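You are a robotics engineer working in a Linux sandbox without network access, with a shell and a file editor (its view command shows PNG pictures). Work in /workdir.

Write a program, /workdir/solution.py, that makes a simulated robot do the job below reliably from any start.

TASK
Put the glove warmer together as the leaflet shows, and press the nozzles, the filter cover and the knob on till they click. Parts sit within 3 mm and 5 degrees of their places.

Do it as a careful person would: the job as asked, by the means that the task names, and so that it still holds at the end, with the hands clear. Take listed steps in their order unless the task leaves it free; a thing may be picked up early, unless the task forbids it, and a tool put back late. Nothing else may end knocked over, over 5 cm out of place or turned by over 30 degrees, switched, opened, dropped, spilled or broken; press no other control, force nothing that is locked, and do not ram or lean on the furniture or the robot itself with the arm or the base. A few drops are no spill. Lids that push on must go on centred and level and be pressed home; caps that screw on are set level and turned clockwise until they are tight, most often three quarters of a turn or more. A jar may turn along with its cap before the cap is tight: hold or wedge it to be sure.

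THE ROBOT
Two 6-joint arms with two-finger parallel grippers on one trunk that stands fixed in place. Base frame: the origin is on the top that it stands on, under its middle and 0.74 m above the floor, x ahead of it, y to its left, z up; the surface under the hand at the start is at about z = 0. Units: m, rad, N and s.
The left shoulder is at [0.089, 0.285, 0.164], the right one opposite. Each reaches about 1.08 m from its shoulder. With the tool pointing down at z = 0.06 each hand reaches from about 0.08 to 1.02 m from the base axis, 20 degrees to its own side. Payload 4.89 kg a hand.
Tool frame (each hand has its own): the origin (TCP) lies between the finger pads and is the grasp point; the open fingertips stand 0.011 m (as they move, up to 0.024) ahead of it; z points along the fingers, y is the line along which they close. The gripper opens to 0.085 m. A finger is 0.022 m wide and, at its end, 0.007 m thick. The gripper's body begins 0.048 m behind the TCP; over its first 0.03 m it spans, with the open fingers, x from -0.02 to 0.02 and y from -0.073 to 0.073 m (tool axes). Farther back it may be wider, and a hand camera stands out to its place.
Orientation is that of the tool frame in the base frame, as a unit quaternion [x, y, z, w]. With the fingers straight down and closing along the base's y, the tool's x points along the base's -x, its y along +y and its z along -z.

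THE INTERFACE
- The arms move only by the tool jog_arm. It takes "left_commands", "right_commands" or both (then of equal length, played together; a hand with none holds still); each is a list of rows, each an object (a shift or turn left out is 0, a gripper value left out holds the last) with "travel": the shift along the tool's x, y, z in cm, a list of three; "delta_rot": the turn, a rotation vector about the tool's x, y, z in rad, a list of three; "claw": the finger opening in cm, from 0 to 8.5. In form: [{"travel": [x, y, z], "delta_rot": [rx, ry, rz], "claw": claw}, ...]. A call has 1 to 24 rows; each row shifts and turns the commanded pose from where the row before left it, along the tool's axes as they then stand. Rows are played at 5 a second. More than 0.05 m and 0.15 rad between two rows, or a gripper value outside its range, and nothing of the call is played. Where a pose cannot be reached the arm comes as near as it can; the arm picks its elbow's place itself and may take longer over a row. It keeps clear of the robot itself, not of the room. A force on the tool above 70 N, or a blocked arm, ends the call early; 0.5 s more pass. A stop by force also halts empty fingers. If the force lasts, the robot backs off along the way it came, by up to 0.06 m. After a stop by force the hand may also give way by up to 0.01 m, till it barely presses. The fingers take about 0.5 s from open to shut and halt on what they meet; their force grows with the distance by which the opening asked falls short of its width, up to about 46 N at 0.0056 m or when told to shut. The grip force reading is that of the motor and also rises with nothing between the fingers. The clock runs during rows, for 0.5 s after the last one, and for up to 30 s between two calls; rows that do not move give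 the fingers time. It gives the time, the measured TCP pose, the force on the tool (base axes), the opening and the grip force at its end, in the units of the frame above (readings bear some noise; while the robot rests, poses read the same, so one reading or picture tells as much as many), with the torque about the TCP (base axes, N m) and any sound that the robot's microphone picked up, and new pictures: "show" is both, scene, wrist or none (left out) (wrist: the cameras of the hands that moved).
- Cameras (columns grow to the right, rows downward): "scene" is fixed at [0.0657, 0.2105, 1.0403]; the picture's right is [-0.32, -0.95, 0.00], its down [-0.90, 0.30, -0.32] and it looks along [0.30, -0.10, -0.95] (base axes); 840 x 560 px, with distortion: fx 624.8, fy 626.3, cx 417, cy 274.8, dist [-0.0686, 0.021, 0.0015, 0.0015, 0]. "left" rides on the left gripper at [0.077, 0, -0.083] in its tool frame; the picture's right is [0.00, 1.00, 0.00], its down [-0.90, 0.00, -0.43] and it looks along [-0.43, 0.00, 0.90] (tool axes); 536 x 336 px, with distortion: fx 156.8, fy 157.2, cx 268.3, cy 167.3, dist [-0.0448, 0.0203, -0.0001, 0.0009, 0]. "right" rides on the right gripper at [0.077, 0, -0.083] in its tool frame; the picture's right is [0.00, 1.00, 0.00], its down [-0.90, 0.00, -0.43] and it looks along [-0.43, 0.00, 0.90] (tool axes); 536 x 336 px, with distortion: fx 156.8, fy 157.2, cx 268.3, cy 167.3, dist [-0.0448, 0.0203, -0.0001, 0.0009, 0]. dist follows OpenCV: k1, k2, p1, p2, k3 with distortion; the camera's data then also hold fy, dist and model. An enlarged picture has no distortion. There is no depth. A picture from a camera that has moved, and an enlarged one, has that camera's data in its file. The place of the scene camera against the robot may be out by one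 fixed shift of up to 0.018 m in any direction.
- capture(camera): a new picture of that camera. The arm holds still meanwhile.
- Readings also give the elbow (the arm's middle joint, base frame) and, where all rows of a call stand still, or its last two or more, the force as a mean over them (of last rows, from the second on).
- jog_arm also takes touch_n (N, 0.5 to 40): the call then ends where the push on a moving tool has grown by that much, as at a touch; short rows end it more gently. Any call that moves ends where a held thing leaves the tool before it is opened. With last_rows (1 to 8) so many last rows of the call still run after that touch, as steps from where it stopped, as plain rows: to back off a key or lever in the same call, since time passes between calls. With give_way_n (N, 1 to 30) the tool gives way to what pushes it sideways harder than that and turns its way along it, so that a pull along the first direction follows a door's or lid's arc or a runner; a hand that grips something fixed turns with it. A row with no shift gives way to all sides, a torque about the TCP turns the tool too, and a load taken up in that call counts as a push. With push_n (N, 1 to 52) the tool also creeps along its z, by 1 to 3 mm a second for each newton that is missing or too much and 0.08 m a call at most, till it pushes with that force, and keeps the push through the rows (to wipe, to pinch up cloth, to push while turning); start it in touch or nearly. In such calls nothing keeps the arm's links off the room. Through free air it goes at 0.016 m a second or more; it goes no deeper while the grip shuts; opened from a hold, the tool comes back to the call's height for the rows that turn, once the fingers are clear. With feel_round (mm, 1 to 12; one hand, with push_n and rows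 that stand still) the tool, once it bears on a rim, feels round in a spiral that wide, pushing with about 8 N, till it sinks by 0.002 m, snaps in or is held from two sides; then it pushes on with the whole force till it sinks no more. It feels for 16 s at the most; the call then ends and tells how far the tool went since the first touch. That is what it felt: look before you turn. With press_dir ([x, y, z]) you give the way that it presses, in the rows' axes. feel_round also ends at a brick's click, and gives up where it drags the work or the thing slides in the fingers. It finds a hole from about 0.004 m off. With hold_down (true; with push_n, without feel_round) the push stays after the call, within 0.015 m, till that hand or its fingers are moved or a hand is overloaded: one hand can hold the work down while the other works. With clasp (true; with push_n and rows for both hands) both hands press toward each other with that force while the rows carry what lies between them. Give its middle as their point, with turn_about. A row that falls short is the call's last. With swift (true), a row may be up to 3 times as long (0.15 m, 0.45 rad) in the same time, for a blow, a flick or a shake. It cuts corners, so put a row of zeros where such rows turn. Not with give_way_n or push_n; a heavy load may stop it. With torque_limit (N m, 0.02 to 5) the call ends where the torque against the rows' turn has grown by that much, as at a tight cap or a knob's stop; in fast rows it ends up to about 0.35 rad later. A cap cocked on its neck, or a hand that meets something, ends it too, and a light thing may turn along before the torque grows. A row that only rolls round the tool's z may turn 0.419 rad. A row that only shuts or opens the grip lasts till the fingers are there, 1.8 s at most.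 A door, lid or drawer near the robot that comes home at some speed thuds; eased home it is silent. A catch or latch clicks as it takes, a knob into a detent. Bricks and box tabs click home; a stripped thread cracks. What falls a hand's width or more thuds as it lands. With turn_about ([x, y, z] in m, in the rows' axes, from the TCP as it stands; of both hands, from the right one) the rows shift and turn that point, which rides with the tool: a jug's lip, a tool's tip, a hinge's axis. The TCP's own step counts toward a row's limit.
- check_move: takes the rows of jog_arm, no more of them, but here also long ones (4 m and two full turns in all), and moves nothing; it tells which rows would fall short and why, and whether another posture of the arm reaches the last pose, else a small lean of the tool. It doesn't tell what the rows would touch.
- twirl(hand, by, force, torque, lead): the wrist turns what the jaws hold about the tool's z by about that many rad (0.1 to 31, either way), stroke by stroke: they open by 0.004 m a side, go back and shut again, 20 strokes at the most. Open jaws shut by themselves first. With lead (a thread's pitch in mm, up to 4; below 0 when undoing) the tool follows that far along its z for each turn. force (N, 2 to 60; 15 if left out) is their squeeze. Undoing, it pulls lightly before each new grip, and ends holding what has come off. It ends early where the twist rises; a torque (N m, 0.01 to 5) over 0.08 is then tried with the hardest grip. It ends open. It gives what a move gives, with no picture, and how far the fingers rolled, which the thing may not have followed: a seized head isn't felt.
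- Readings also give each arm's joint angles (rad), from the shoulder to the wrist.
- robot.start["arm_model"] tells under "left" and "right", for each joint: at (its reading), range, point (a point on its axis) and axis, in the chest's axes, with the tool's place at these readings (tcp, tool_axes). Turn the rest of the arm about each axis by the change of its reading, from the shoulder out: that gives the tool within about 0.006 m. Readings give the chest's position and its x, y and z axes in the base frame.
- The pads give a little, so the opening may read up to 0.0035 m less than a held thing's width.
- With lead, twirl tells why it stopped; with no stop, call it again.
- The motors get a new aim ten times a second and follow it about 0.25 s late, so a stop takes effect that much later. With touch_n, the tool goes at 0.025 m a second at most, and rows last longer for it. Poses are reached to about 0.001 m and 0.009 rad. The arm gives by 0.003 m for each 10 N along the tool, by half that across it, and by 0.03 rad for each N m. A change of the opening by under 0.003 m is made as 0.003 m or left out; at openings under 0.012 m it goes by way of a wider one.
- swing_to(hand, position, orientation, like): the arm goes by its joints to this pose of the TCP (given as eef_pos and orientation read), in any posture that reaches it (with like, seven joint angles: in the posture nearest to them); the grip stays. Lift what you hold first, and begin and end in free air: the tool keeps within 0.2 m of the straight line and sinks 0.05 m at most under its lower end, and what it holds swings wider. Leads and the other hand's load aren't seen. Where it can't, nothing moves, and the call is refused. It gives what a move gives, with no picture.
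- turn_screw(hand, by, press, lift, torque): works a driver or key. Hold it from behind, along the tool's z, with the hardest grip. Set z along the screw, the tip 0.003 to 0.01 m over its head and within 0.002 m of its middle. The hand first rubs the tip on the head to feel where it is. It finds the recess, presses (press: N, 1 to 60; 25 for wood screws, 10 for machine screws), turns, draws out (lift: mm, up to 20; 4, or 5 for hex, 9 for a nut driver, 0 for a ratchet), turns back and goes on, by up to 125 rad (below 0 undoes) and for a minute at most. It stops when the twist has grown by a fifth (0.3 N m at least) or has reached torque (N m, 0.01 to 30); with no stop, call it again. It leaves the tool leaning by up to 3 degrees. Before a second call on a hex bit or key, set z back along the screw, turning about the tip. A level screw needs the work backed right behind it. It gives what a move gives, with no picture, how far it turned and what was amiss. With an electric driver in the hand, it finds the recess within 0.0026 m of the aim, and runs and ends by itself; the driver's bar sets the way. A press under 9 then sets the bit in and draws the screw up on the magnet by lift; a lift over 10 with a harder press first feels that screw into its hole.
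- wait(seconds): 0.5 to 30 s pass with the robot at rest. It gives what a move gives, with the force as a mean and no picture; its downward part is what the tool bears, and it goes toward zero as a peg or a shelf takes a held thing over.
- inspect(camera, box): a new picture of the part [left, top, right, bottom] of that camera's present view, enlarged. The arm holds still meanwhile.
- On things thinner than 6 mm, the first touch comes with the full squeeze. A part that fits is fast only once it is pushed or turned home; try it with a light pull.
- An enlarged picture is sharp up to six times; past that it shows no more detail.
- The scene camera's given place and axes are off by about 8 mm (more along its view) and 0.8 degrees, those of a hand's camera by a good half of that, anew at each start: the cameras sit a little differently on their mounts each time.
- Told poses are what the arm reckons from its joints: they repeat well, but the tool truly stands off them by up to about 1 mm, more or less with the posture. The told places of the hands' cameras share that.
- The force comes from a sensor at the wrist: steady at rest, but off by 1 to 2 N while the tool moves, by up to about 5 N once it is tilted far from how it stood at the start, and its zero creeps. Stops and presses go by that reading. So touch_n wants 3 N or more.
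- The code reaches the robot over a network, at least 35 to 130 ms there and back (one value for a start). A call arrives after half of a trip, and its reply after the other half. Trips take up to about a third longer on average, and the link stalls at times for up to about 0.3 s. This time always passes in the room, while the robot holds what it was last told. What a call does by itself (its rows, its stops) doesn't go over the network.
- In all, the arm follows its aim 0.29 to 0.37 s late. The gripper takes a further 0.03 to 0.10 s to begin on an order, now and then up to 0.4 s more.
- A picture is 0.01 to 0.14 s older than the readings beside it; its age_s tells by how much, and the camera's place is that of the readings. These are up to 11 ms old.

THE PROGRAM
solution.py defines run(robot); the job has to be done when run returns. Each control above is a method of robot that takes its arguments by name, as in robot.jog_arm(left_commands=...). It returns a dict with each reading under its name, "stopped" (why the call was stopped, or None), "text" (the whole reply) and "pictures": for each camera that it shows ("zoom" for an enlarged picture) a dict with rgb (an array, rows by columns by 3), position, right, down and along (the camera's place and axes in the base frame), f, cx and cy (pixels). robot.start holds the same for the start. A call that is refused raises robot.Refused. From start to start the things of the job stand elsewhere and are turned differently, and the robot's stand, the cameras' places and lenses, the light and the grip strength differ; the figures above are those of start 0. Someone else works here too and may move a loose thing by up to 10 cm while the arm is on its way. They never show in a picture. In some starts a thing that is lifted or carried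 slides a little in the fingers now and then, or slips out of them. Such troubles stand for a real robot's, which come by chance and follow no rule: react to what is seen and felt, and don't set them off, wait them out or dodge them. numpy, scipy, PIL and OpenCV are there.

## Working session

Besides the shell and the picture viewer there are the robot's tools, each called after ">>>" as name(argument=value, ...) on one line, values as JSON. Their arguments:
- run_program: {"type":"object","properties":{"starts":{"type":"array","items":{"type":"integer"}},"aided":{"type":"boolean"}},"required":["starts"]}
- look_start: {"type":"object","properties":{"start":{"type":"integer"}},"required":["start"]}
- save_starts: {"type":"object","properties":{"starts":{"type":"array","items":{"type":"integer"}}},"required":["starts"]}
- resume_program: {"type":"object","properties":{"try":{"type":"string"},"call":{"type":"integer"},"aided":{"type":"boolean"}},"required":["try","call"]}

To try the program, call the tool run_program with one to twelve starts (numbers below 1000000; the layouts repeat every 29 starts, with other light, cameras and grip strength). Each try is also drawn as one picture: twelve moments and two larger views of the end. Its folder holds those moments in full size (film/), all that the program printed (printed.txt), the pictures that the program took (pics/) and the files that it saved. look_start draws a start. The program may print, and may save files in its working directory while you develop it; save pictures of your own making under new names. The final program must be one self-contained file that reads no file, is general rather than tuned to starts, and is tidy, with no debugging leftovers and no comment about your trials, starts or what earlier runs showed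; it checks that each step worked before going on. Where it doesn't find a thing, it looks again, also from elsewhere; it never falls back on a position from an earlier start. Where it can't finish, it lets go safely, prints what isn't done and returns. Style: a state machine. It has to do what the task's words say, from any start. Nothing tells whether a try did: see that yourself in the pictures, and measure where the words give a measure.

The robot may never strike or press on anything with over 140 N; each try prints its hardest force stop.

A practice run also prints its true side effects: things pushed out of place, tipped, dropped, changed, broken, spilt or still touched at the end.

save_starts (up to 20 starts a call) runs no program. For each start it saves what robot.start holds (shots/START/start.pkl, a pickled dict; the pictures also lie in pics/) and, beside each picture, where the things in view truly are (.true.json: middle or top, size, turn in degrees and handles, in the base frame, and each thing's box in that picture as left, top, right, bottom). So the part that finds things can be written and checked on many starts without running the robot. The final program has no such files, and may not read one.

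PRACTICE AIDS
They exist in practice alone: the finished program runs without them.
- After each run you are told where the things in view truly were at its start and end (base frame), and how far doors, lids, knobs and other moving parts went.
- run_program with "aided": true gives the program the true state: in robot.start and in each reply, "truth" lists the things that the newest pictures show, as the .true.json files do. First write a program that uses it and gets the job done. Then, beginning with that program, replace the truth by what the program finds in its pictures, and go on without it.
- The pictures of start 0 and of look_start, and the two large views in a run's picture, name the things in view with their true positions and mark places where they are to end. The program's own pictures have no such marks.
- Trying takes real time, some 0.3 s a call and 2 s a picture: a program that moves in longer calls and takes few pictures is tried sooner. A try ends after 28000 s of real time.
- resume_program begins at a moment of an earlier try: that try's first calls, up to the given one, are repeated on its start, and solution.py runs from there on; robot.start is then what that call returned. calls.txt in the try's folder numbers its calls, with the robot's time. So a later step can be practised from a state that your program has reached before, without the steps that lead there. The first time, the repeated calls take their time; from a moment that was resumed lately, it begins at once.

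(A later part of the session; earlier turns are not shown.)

>>> run_program(starts=[102,103,104,105,106,107,108,109,110,111])

```text
start 102: the program ran to its end; ended at 763 s after 515 calls; force stops 0; side effects: none; picture: runs/033_start102/film.png
truly, at the start (base frame, m): warmer base middle [0.251, 0.139, 0.04], turned -97.0 degrees; short tube middle [0.187, 0.374, 0.056], turned -85.0 degrees; long tube middle [0.385, 0.389, 0.083], turned -85.0 degrees; long tube middle [0.319, 0.384, 0.083], turned -85.0 degrees; short tube middle [0.253, 0.379, 0.056], turned -85.0 degrees; air filter middle [0.273, 0.527, 0.014], turned -69.0 degrees; drip tray middle [0.411, -0.043, 0.01], turned -93.0 degrees; nozzle middle [0.143, -0.062, 0.024], turned -82.0 degrees; nozzle middle [0.218, -0.087, 0.03], turned -83.0 degrees; nozzle middle [0.307, -0.151, 0.03], turned -55.0 degrees; nozzle middle [0.291, -0.06, 0.024], turned -97.0 degrees; filter cover middle [0.355, 0.5, 0.01], turned -97.0 degrees; timer knob middle [0.285, -0.255, 0.01], turned -56.0 degrees; leaflet middle [0.578, 0.04, 0.133], turned -92.0 degrees; leaflet middle [0.851, 0.15, 0.133], turned 90.0 degrees; tube holder middle [0.286, 0.381, 0.011], turned -85.0 degrees
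truly, at the end (base frame, m): warmer base middle [0.251, 0.139, 0.04], turned -97.0 degrees; short tube middle [0.305, 0.244, 0.105], turned -21.0 degrees; long tube middle [0.287, 0.098, 0.132], turned -143.0 degrees; long tube middle [0.297, 0.171, 0.132], turned -132.0 degrees; short tube middle [0.279, 0.024, 0.105], turned -125.0 degrees; air filter middle [0.228, 0.242, 0.069], turned -137.0 degrees; drip tray middle [0.214, 0.135, 0.065], turned -97.0 degrees; nozzle middle [0.279, 0.024, 0.165], turned -88.0 degrees; nozzle middle [0.296, 0.171, 0.225], turned -49.0 degrees; nozzle middle [0.287, 0.098, 0.226], turned -41.0 degrees; nozzle middle [0.305, 0.244, 0.164], turned -44.0 degrees; filter cover middle [0.227, 0.242, 0.079], turned -154.0 degrees; timer knob middle [0.203, 0.036, 0.067], turned 2.0 degrees
insert: the air filter doesn't go in
approach: the teal nozzle has been moved
The glove warmer is put together.

start 103: the program ran to its end; ended at 684 s after 466 calls; force stops 0; side effects: none; picture: runs/033_start103/film.png
truly, at the start (base frame, m): warmer base middle [0.256, 0.147, 0.04], turned -80.0 degrees; short tube middle [0.192, 0.37, 0.056], turned -84.0 degrees; long tube middle [0.389, 0.391, 0.083], turned -84.0 degrees; long tube middle [0.323, 0.384, 0.083], turned -84.0 degrees; short tube middle [0.257, 0.377, 0.056], turned -84.0 degrees; air filter middle [0.27, 0.487, 0.014], turned -111.0 degrees; drip tray middle [0.413, -0.012, 0.01], turned -79.0 degrees; nozzle middle [0.296, -0.197, 0.024], turned -105.0 degrees; nozzle middle [0.252, -0.081, 0.03], turned -67.0 degrees; nozzle middle [0.368, -0.129, 0.03], turned -79.0 degrees; nozzle middle [0.322, -0.061, 0.024], turned -90.0 degrees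; filter cover middle [0.365, 0.51, 0.01], turned -83.0 degrees; timer knob middle [0.45, -0.196, 0.01], turned -124.0 degrees; leaflet middle [0.572, 0.256, 0.133], turned -87.0 degrees; leaflet middle [0.851, 0.15, 0.133], turned 90.0 degrees
truly, at the end (base frame, m): warmer base middle [0.256, 0.147, 0.04], turned -80.0 degrees; short tube middle [0.278, 0.264, 0.105], turned -5.0 degrees; long tube middle [0.304, 0.118, 0.132], turned -135.0 degrees; long tube middle [0.291, 0.191, 0.132], turned -135.0 degrees; short tube middle [0.316, 0.046, 0.105], turned -113.0 degrees; drip tray middle [0.222, 0.133, 0.065], turned -80.0 degrees; nozzle middle [0.278, 0.264, 0.165], turned -21.0 degrees; nozzle middle [0.304, 0.118, 0.225], turned -57.0 degrees; nozzle middle [0.291, 0.191, 0.225], turned -50.0 degrees; nozzle middle [0.316, 0.046, 0.164], turned -81.0 degrees; filter cover middle [0.204, 0.24, 0.079], turned -142.0 degrees; timer knob middle [0.24, 0.035, 0.067], turned -85.0 degrees; leaflet middle [0.572, 0.256, 0.133], turned -87.0 degrees
The glove warmer is put together.

start 104: the program ran to its end; ended at 644 s after 456 calls; force stops 0; side effects: none; picture: runs/033_start104/film.png
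truly, at the start (base frame, m): warmer base middle [0.323, 0.159, 0.04], turned -97.0 degrees; short tube middle [0.23, 0.392, 0.056], turned -89.0 degrees; long tube middle [0.428, 0.396, 0.083], turned -89.0 degrees; long tube middle [0.362, 0.395, 0.083], turned -89.0 degrees; short tube middle [0.296, 0.393, 0.056], turned -89.0 degrees; air filter middle [0.264, 0.518, 0.014], turned -58.0 degrees; drip tray middle [0.472, -0.076, 0.01], turned -61.0 degrees; nozzle middle [0.138, -0.134, 0.024], turned -65.0 degrees; nozzle middle [0.107, -0.038, 0.03], turned -102.0 degrees; nozzle middle [0.319, -0.131, 0.03], turned -64.0 degrees; nozzle middle [0.343, -0.061, 0.024], turned -97.0 degrees; filter cover middle [0.383, 0.519, 0.01], turned -83.0 degrees; timer knob middle [0.408, -0.184, 0.01], turned -74.0 degrees; leaflet middle [0.604, 0.249, 0.133], turned -96.0 degrees; tube holder middle [0.329, 0.394, 0.011], turned -89.0 degrees
truly, at the end (base frame, m): warmer base middle [0.323, 0.159, 0.04], turned -97.0 degrees; short tube middle [0.377, 0.265, 0.105], turned -66.0 degrees; long tube middle [0.36, 0.117, 0.132], turned -136.0 degrees; long tube middle [0.368, 0.192, 0.132], turned -125.0 degrees; short tube middle [0.351, 0.045, 0.105], turned -155.0 degrees; air filter middle [0.299, 0.262, 0.069], turned -125.0 degrees; drip tray middle [0.286, 0.156, 0.065], turned -97.0 degrees; nozzle middle [0.351, 0.045, 0.164], turned -81.0 degrees; nozzle middle [0.359, 0.117, 0.226], turned -119.0 degrees; nozzle middle [0.368, 0.192, 0.226], turned -21.0 degrees; nozzle middle [0.377, 0.265, 0.164], turned -91.0 degrees; filter cover middle [0.299, 0.263, 0.079], turned -129.0 degrees; timer knob middle [0.275, 0.056, 0.067], turned -31.0 degrees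; leaflet middle [0.604, 0.249, 0.133], turned -96.0 degrees
The glove warmer is put together.

start 105: the program ran to its end; ended at 703 s after 484 calls; force stops 0; side effects: none; picture: runs/033_start105/film.png
truly, at the start (base frame, m): warmer base middle [0.24, 0.148, 0.04], turned -90.0 degrees; short tube middle [0.251, 0.366, 0.056], turned -91.0 degrees; long tube middle [0.449, 0.363, 0.083], turned -91.0 degrees; long tube middle [0.383, 0.364, 0.083], turned -91.0 degrees; short tube middle [0.317, 0.365, 0.056], turned -91.0 degrees; air filter middle [0.169, 0.487, 0.014], turned -92.0 degrees; drip tray middle [0.4, -0.022, 0.01], turned -78.0 degrees; nozzle middle [0.246, -0.185, 0.024], turned -112.0 degrees; nozzle middle [0.257, -0.086, 0.03], turned -123.0 degrees; nozzle middle [0.42, -0.128, 0.03], turned -63.0 degrees; nozzle middle [0.325, -0.057, 0.024], turned -96.0 degrees; filter cover middle [0.34, 0.517, 0.01], turned -98.0 degrees; timer knob middle [0.418, -0.205, 0.01], turned -63.0 degrees; leaflet middle [0.586, 0.053, 0.133], turned -84.0 degrees; tube holder middle [0.35, 0.364, 0.011], turned -91.0 degrees; leaflet middle [0.851, 0.15, 0.133], turned 90.0 degrees
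truly, at the end (base frame, m): warmer base middle [0.24, 0.148, 0.04], turned -90.0 degrees; short tube middle [0.28, 0.26, 0.105], turned -31.0 degrees; long tube middle [0.282, 0.111, 0.132], turned -141.0 degrees; long tube middle [0.281, 0.185, 0.132], turned -131.0 degrees; short tube middle [0.281, 0.037, 0.105], turned -152.0 degrees; drip tray middle [0.204, 0.141, 0.065], turned -90.0 degrees; nozzle middle [0.281, 0.037, 0.164], turned -91.0 degrees; nozzle middle [0.282, 0.111, 0.225], turned -113.0 degrees; nozzle middle [0.281, 0.185, 0.225], turned -43.0 degrees; nozzle middle [0.28, 0.26, 0.164], turned -45.0 degrees; filter cover middle [0.204, 0.248, 0.079], turned -157.0 degrees; timer knob middle [0.205, 0.04, 0.067], turned -17.0 degrees
The glove warmer is put together.

start 106: the program ran to its end; ended at 1058 s after 690 calls; force stops 0; side effects: none; picture: runs/033_start106/film.png
truly, at the start (base frame, m): warmer base middle [0.285, 0.141, 0.04], turned -89.0 degrees; short tube middle [0.174, 0.386, 0.056], turned -96.0 degrees; long tube middle [0.371, 0.366, 0.083], turned -96.0 degrees; long tube middle [0.306, 0.372, 0.083], turned -96.0 degrees; short tube middle [0.24, 0.379, 0.056], turned -96.0 degrees; air filter middle [0.235, 0.494, 0.014], turned -122.0 degrees; drip tray middle [0.399, -0.084, 0.01], turned -89.0 degrees; nozzle middle [0.112, -0.096, 0.024], turned -77.0 degrees; nozzle middle [0.255, -0.09, 0.03], turned -75.0 degrees; nozzle middle [0.32, -0.122, 0.03], turned -94.0 degrees; nozzle middle [0.323, -0.061, 0.024], turned -94.0 degrees; filter cover middle [0.395, 0.495, 0.01], turned -103.0 degrees; timer knob middle [0.278, -0.206, 0.01], turned -72.0 degrees; leaflet middle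 [0.595, 0.073, 0.133], turned -93.0 degrees; tube holder middle [0.273, 0.376, 0.011], turned -96.0 degrees
truly, at the end (base frame, m): warmer base middle [0.286, 0.141, 0.04], turned -89.0 degrees; short tube middle [0.325, 0.253, 0.105], turned -56.0 degrees; long tube middle [0.328, 0.105, 0.132], turned -144.0 degrees; long tube middle [0.327, 0.179, 0.132], turned -145.0 degrees; short tube middle [0.329, 0.03, 0.105], turned -154.0 degrees; air filter middle [0.248, 0.239, 0.069], turned 139.0 degrees; drip tray middle [0.249, 0.133, 0.065], turned -89.0 degrees; nozzle middle [0.329, 0.031, 0.164], turned -45.0 degrees; nozzle middle [0.327, 0.179, 0.225], turned -45.0 degrees; nozzle middle [0.328, 0.105, 0.225], turned -73.0 degrees; nozzle middle [0.325, 0.253, 0.164], turned -82.0 degrees; filter cover middle [0.248, 0.24, 0.079], turned -161.0 degrees; timer knob middle [0.252, 0.032, 0.067], turned 5.0 degrees
carry: stopped in row 5 (left hand): the held thing left the tool; the commanded pose is now the measured one
approach: the timer knob isn't where it was
approach: the timer knob isn't where it was
insert: the drip tray doesn't go in
The glove warmer is put together.

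start 107: the program ran to its end; ended at 686 s after 471 calls; force stops 0; side effects: none; picture: runs/033_start107/film.png
truly, at the start (base frame, m): warmer base middle [0.244, 0.129, 0.04], turned -87.0 degrees; short tube middle [0.26, 0.346, 0.056], turned -91.0 degrees; long tube middle [0.458, 0.344, 0.083], turned -91.0 degrees; long tube middle [0.392, 0.345, 0.083], turned -91.0 degrees; short tube middle [0.326, 0.346, 0.056], turned -91.0 degrees; air filter middle [0.181, 0.489, 0.014], turned -81.0 degrees; drip tray middle [0.431, -0.021, 0.01], turned -108.0 degrees; nozzle middle [0.256, -0.065, 0.024], turned -104.0 degrees; nozzle middle [0.122, -0.052, 0.03], turned -86.0 degrees; nozzle middle [0.32, -0.129, 0.03], turned -72.0 degrees; nozzle middle [0.315, -0.061, 0.024], turned -94.0 degrees; filter cover middle [0.342, 0.446, 0.01], turned -118.0 degrees; timer knob middle [0.408, -0.159, 0.01], turned -55.0 degrees; leaflet middle [0.611, 0.145, 0.133], turned -91.0 degrees; tube holder middle [0.359, 0.345, 0.011], turned -91.0 degrees
truly, at the end (base frame, m): warmer base middle [0.244, 0.129, 0.04], turned -88.0 degrees; short tube middle [0.28, 0.242, 0.105], turned -59.0 degrees; long tube middle [0.286, 0.093, 0.132], turned -139.0 degrees; long tube middle [0.284, 0.167, 0.132], turned -128.0 degrees; short tube middle [0.29, 0.019, 0.105], turned -149.0 degrees; drip tray middle [0.208, 0.119, 0.065], turned -88.0 degrees; nozzle middle [0.29, 0.019, 0.164], turned -101.0 degrees; nozzle middle [0.286, 0.093, 0.225], turned -74.0 degrees; nozzle middle [0.284, 0.167, 0.225], turned -50.0 degrees; nozzle middle [0.28, 0.242, 0.164], turned -32.0 degrees; filter cover middle [0.204, 0.227, 0.079], turned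 175.0 degrees; timer knob middle [0.213, 0.02, 0.067], turned -13.0 degrees; leaflet middle [0.611, 0.145, 0.133], turned -91.0 degrees
The glove warmer is put together.

start 108: the program ran to its end; ended at 649 s after 461 calls; force stops 0; side effects: none; picture: runs/033_start108/film.png
truly, at the start (base frame, m): warmer base middle [0.278, 0.16, 0.04], turned -91.0 degrees; short tube middle [0.202, 0.37, 0.056], turned -91.0 degrees; long tube middle [0.4, 0.368, 0.083], turned -91.0 degrees; long tube middle [0.334, 0.368, 0.083], turned -91.0 degrees; short tube middle [0.268, 0.369, 0.056], turned -91.0 degrees; air filter middle [0.18, 0.482, 0.014], turned -55.0 degrees; drip tray middle [0.415, -0.016, 0.01], turned -76.0 degrees; nozzle middle [0.202, -0.123, 0.024], turned -74.0 degrees; nozzle middle [0.224, -0.051, 0.03], turned -109.0 degrees; nozzle middle [0.329, -0.174, 0.03], turned -120.0 degrees; nozzle middle [0.336, -0.058, 0.024], turned -86.0 degrees; filter cover middle [0.395, 0.47, 0.01], turned -68.0 degrees; timer knob middle [0.394, -0.244, 0.01], turned -120.0 degrees; leaflet middle [0.596, 0.046, 0.133], turned -98.0 degrees; leaflet middle [0.851, 0.15, 0.133], turned 90.0 degrees; tube holder middle [0.301, 0.369, 0.011], turned -91.0 degrees
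truly, at the end (base frame, m): warmer base middle [0.278, 0.16, 0.04], turned -91.0 degrees; short tube middle [0.321, 0.269, 0.105], turned -60.0 degrees; long tube middle [0.318, 0.122, 0.132], turned -131.0 degrees; long tube middle [0.319, 0.196, 0.132], turned -132.0 degrees; short tube middle [0.316, 0.048, 0.105], turned -142.0 degrees; drip tray middle [0.241, 0.154, 0.065], turned -91.0 degrees; nozzle middle [0.321, 0.27, 0.164], turned 35.0 degrees; nozzle middle [0.319, 0.196, 0.225], turned -69.0 degrees; nozzle middle [0.318, 0.122, 0.225], turned -102.0 degrees; nozzle middle [0.316, 0.048, 0.164], turned -77.0 degrees; filter cover middle [0.244, 0.261, 0.079], turned -99.0 degrees; timer knob middle [0.239, 0.053, 0.067], turned -69.0 degrees
The glove warmer is put together.

start 109: the program ran to its end; ended at 1122 s after 696 calls; force stops 0; side effects: none; picture: runs/033_start109/film.png
truly, at the start (base frame, m): warmer base middle [0.246, 0.143, 0.04], turned -97.0 degrees; short tube middle [0.205, 0.383, 0.056], turned -93.0 degrees; long tube middle [0.403, 0.372, 0.083], turned -93.0 degrees; long tube middle [0.337, 0.376, 0.083], turned -93.0 degrees; short tube middle [0.271, 0.379, 0.056], turned -93.0 degrees; air filter middle [0.227, 0.512, 0.014], turned -114.0 degrees; drip tray middle [0.412, -0.03, 0.01], turned -122.0 degrees; nozzle middle [0.335, -0.177, 0.024], turned -55.0 degrees; nozzle middle [0.204, -0.065, 0.03], turned -93.0 degrees; nozzle middle [0.412, -0.135, 0.03], turned -103.0 degrees; nozzle middle [0.299, -0.104, 0.024], turned -118.0 degrees; filter cover middle [0.432, 0.479, 0.01], turned -121.0 degrees; timer knob middle [0.459, -0.207, 0.01], turned -92.0 degrees; leaflet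 middle [0.596, 0.042, 0.133], turned -91.0 degrees; tube holder middle [0.304, 0.378, 0.011], turned -93.0 degrees; leaflet middle [0.851, 0.15, 0.133], turned 90.0 degrees
truly, at the end (base frame, m): warmer base middle [0.246, 0.143, 0.04], turned -97.0 degrees; short tube middle [0.301, 0.248, 0.105], turned -70.0 degrees; long tube middle [0.283, 0.101, 0.132], turned -139.0 degrees; long tube middle [0.292, 0.174, 0.132], turned -140.0 degrees; short tube middle [0.273, 0.027, 0.105], turned -164.0 degrees; drip tray middle [0.209, 0.139, 0.065], turned -97.0 degrees; nozzle middle [0.301, 0.248, 0.165], turned 0.0 degrees; nozzle middle [0.292, 0.174, 0.225], turned -60.0 degrees; nozzle middle [0.283, 0.101, 0.225], turned -111.0 degrees; nozzle middle [0.273, 0.027, 0.165], turned -105.0 degrees; filter cover middle [0.223, 0.246, 0.079], turned -168.0 degrees; timer knob middle [0.197, 0.04, 0.067], turned 132.0 degrees
carry: stopped in row 5 (right hand): the held thing left the tool; the commanded pose is now the measured one
approach: the timer knob isn't where it was
grasp: something is in the fingers' way to the timer knob
grasp: the timer knob didn't come along
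grasp: something is in the fingers' way to the timer knob
The glove warmer is put together.

start 110: the program ran to its end; ended at 650 s after 463 calls; force stops 0; side effects: none; picture: runs/033_start110/film.png
truly, at the start (base frame, m): warmer base middle [0.254, 0.128, 0.04], turned -86.0 degrees; short tube middle [0.214, 0.387, 0.056], turned -90.0 degrees; long tube middle [0.412, 0.386, 0.083], turned -90.0 degrees; long tube middle [0.346, 0.386, 0.083], turned -90.0 degrees; short tube middle [0.28, 0.387, 0.056], turned -90.0 degrees; air filter middle [0.34, 0.482, 0.014], turned -103.0 degrees; drip tray middle [0.431, -0.033, 0.01], turned -72.0 degrees; nozzle middle [0.232, -0.068, 0.03], turned -66.0 degrees; nozzle middle [0.307, -0.155, 0.03], turned -102.0 degrees; nozzle middle [0.339, -0.098, 0.024], turned -91.0 degrees; filter cover middle [0.467, 0.48, 0.01], turned -76.0 degrees; timer knob middle [0.442, -0.14, 0.01], turned -123.0 degrees; leaflet middle [0.597, 0.086, 0.133], turned -89.0 degrees; tube holder middle [0.313, 0.387, 0.011], turned -90.0 degrees; leaflet middle [0.851, 0.15, 0.133], turned 90.0 degrees
truly, at the end (base frame, m): warmer base middle [0.254, 0.128, 0.04], turned -86.0 degrees; short tube middle [0.287, 0.242, 0.105], turned -26.0 degrees; long tube middle [0.298, 0.094, 0.132], turned -146.0 degrees; long tube middle [0.293, 0.168, 0.132], turned -136.0 degrees; short tube middle [0.303, 0.02, 0.105], turned -155.0 degrees; air filter middle [0.211, 0.224, 0.069], turned -179.0 degrees; drip tray middle [0.218, 0.117, 0.065], turned -85.0 degrees; nozzle middle [0.303, 0.02, 0.164], turned -105.0 degrees; nozzle middle [0.293, 0.168, 0.226], turned -32.0 degrees; nozzle middle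 [0.298, 0.094, 0.225], turned -78.0 degrees; nozzle middle [0.287, 0.242, 0.164], turned -47.0 degrees; filter cover middle [0.21, 0.225, 0.079], turned -122.0 degrees; timer knob middle [0.226, 0.018, 0.067], turned -90.0 degrees
The glove warmer is put together.

start 111: the program ran to its end; ended at 679 s after 463 calls; force stops 0; side effects: none; picture: runs/033_start111/film.png
truly, at the start (base frame, m): warmer base middle [0.24, 0.144, 0.04], turned -79.0 degrees; short tube middle [0.207, 0.38, 0.056], turned -91.0 degrees; long tube middle [0.405, 0.377, 0.083], turned -91.0 degrees; long tube middle [0.339, 0.378, 0.083], turned -91.0 degrees; short tube middle [0.273, 0.379, 0.056], turned -91.0 degrees; air filter middle [0.235, 0.528, 0.014], turned -113.0 degrees; drip tray middle [0.415, -0.024, 0.01], turned -72.0 degrees; nozzle middle [0.28, -0.152, 0.024], turned -95.0 degrees; nozzle middle [0.137, -0.056, 0.03], turned -75.0 degrees; nozzle middle [0.208, -0.077, 0.03], turned -125.0 degrees; nozzle middle [0.305, -0.083, 0.024], turned -81.0 degrees; filter cover middle [0.365, 0.527, 0.01], turned -81.0 degrees; timer knob middle [0.394, -0.148, 0.01], turned -98.0 degrees; leaflet middle [0.59, 0.109, 0.133], turned -88.0 degrees; tube holder middle [0.306, 0.378, 0.011], turned -91.0 degrees; leaflet middle [0.851, 0.15, 0.133], turned 90.0 degrees
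truly, at the end (base frame, m): warmer base middle [0.24, 0.144, 0.04], turned -79.0 degrees; short tube middle [0.26, 0.261, 0.105], turned -49.0 degrees; long tube middle [0.288, 0.116, 0.132], turned -138.0 degrees; long tube middle [0.273, 0.189, 0.132], turned -139.0 degrees; short tube middle [0.303, 0.043, 0.105], turned -139.0 degrees; drip tray middle [0.207, 0.13, 0.065], turned -79.0 degrees; nozzle middle [0.26, 0.261, 0.164], turned 26.0 degrees; nozzle middle [0.289, 0.116, 0.225], turned -84.0 degrees; nozzle middle [0.273, 0.189, 0.225], turned -84.0 degrees; nozzle middle [0.303, 0.043, 0.164], turned -70.0 degrees; filter cover middle [0.186, 0.236, 0.079], turned -150.0 degrees; timer knob middle [0.226, 0.032, 0.067], turned -66.0 degrees
The glove warmer is put together.
```

View /workdir/runs/033_start106/film.png

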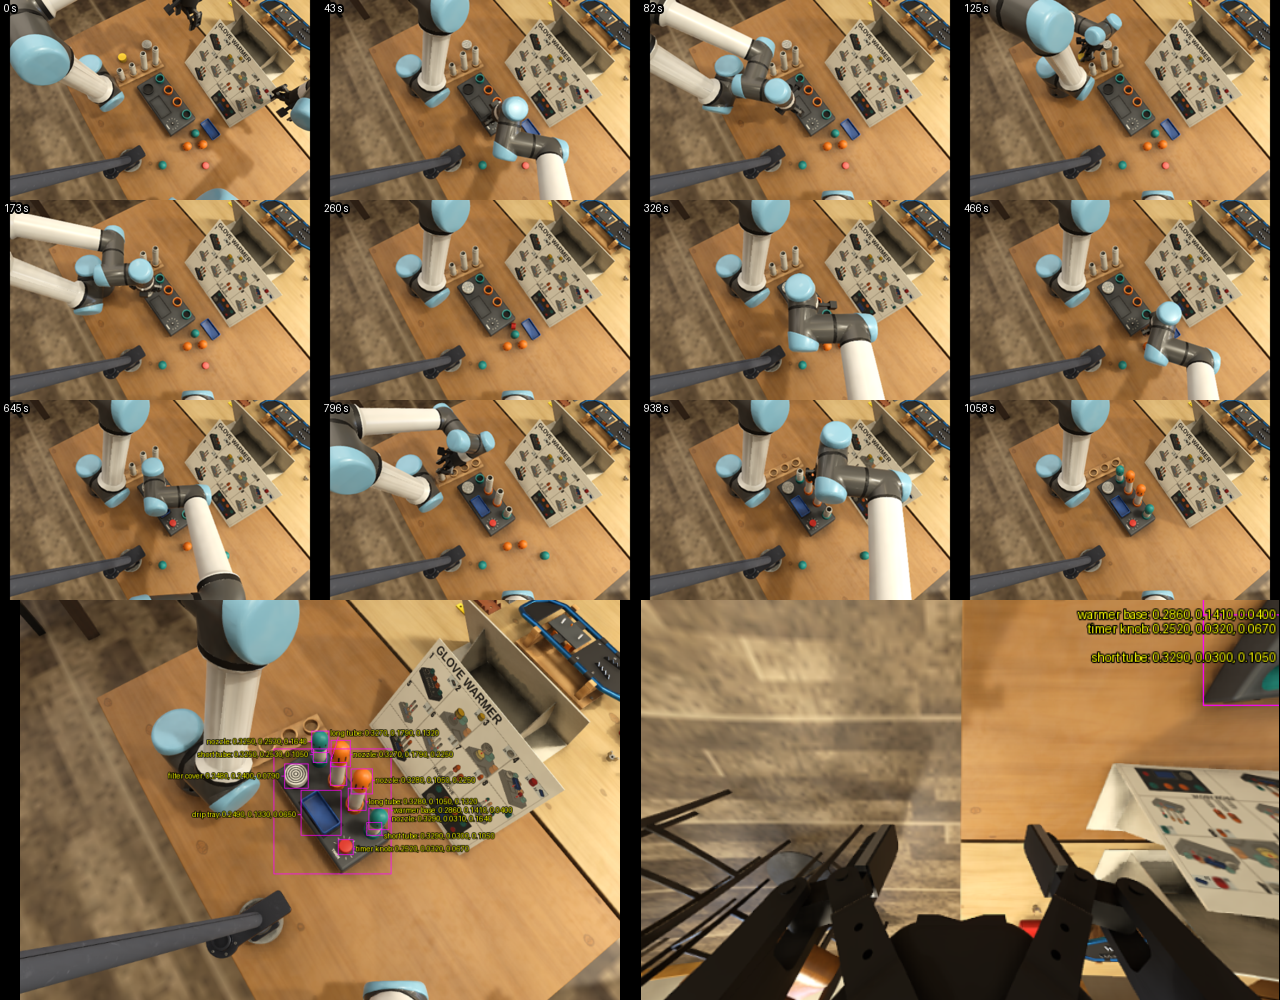

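View /workdir/runs/033_start109/film.png

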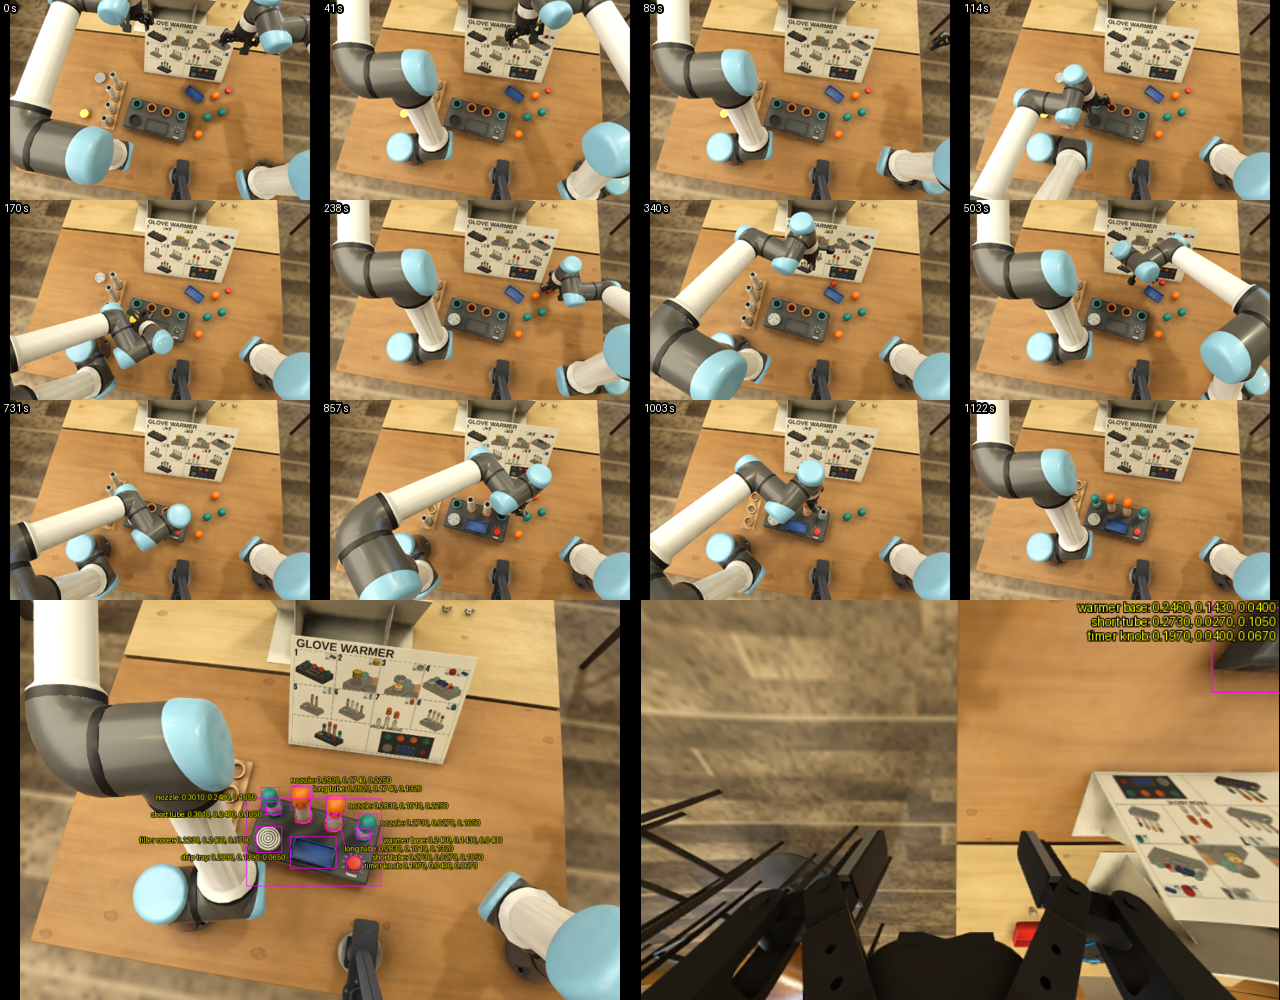

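```bash
cd /workdir && ls runs/033_start109 runs/033_start109/film; ls runs/033_start109/pics | head -20; ls runs/033_start109/pics | wc -l; sed -n 135,175p runs/033_start109/calls.txt | cut -c1-200
```

```text
runs/033_start109:
calls.txt
film
film.png
pics
printed.txt
solution.py

runs/033_start109/film:
00_0s.png
01_41s.png
02_89s.png
03_114s.png
04_170s.png
05_238s.png
06_340s.png
07_503s.png
08_731s.png
09_857s.png
10_1003s.png
11_1122s.png
000_left.json
000_left.png
000_right.json
000_right.png
000_scene.json
000_scene.png
007_zoom.json
007_zoom.png
011_zoom.json
011_zoom.png
014_zoom.json
014_zoom.png
018_zoom.json
018_zoom.png
022_zoom.json
022_zoom.png
026_zoom.json
026_zoom.png
030_zoom.json
030_zoom.png
320
135 229.9 s jog_arm
136 231.0 s wait
137 231.1 s inspect
138 232.3 s wait
139 232.4 s inspect
140 233.6 s jog_arm
141 237.5 s jog_arm
142 238.6 s wait
143 238.7 s inspect
144 240.1 s jog_arm
145 242.2 s jog_arm
146 243.9 s jog_arm
147 245.0 s wait
148 246.8 s jog_arm
149 248.8 s jog_arm
150 250.6 s jog_arm
151 251.6 s wait
152 251.7 s inspect
153 252.8 s wait
154 252.9 s inspect
155 256.5 s jog_arm
156 257.6 s wait
157 257.7 s inspect
158 258.8 s wait
159 258.9 s inspect
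160 265.5 s jog_arm
161 267.2 s jog_arm
162 271.7 s jog_arm
163 272.8 s wait
164 272.9 s inspect
165 274.1 s wait
166 274.2 s inspect
167 275.4 s wait
168 277.0 s jog_arm
169 278.6 s jog_arm
170 281.2 s jog_arm
171 282.7 s jog_arm
172 283.8 s wait
173 283.9 s inspect
174 284.9 s wait
175 285.0 s inspect
```

```bash
cd /workdir && cat > w/c12.py <<'E'
import sys,glob,cv2,numpy as np,os
run,a,b=sys.argv[1],int(sys.argv[2]),int(sys.argv[3]); ims=[]
for f in sorted(glob.glob(f'/workdir/runs/{run}/pics/*_zoom.png')):
    k=int(os.path.basename(f)[:3])
    if a<=k<=b:
        im=cv2.resize(cv2.imread(f),(260,163)); cv2.putText(im,str(k),(3,15),0,.5,(0,255,255),2); ims.append(im)
while len(ims)%6: ims.append(0*ims[0])
cv2.imwrite('/workdir/w/a.png',np.vstack([np.hstack(ims[k:k+6]) for k in range(0,len(ims),6)])); print(len(ims))
E
python3 w/c12.py 033_start109 170 480
```

```text
72
```

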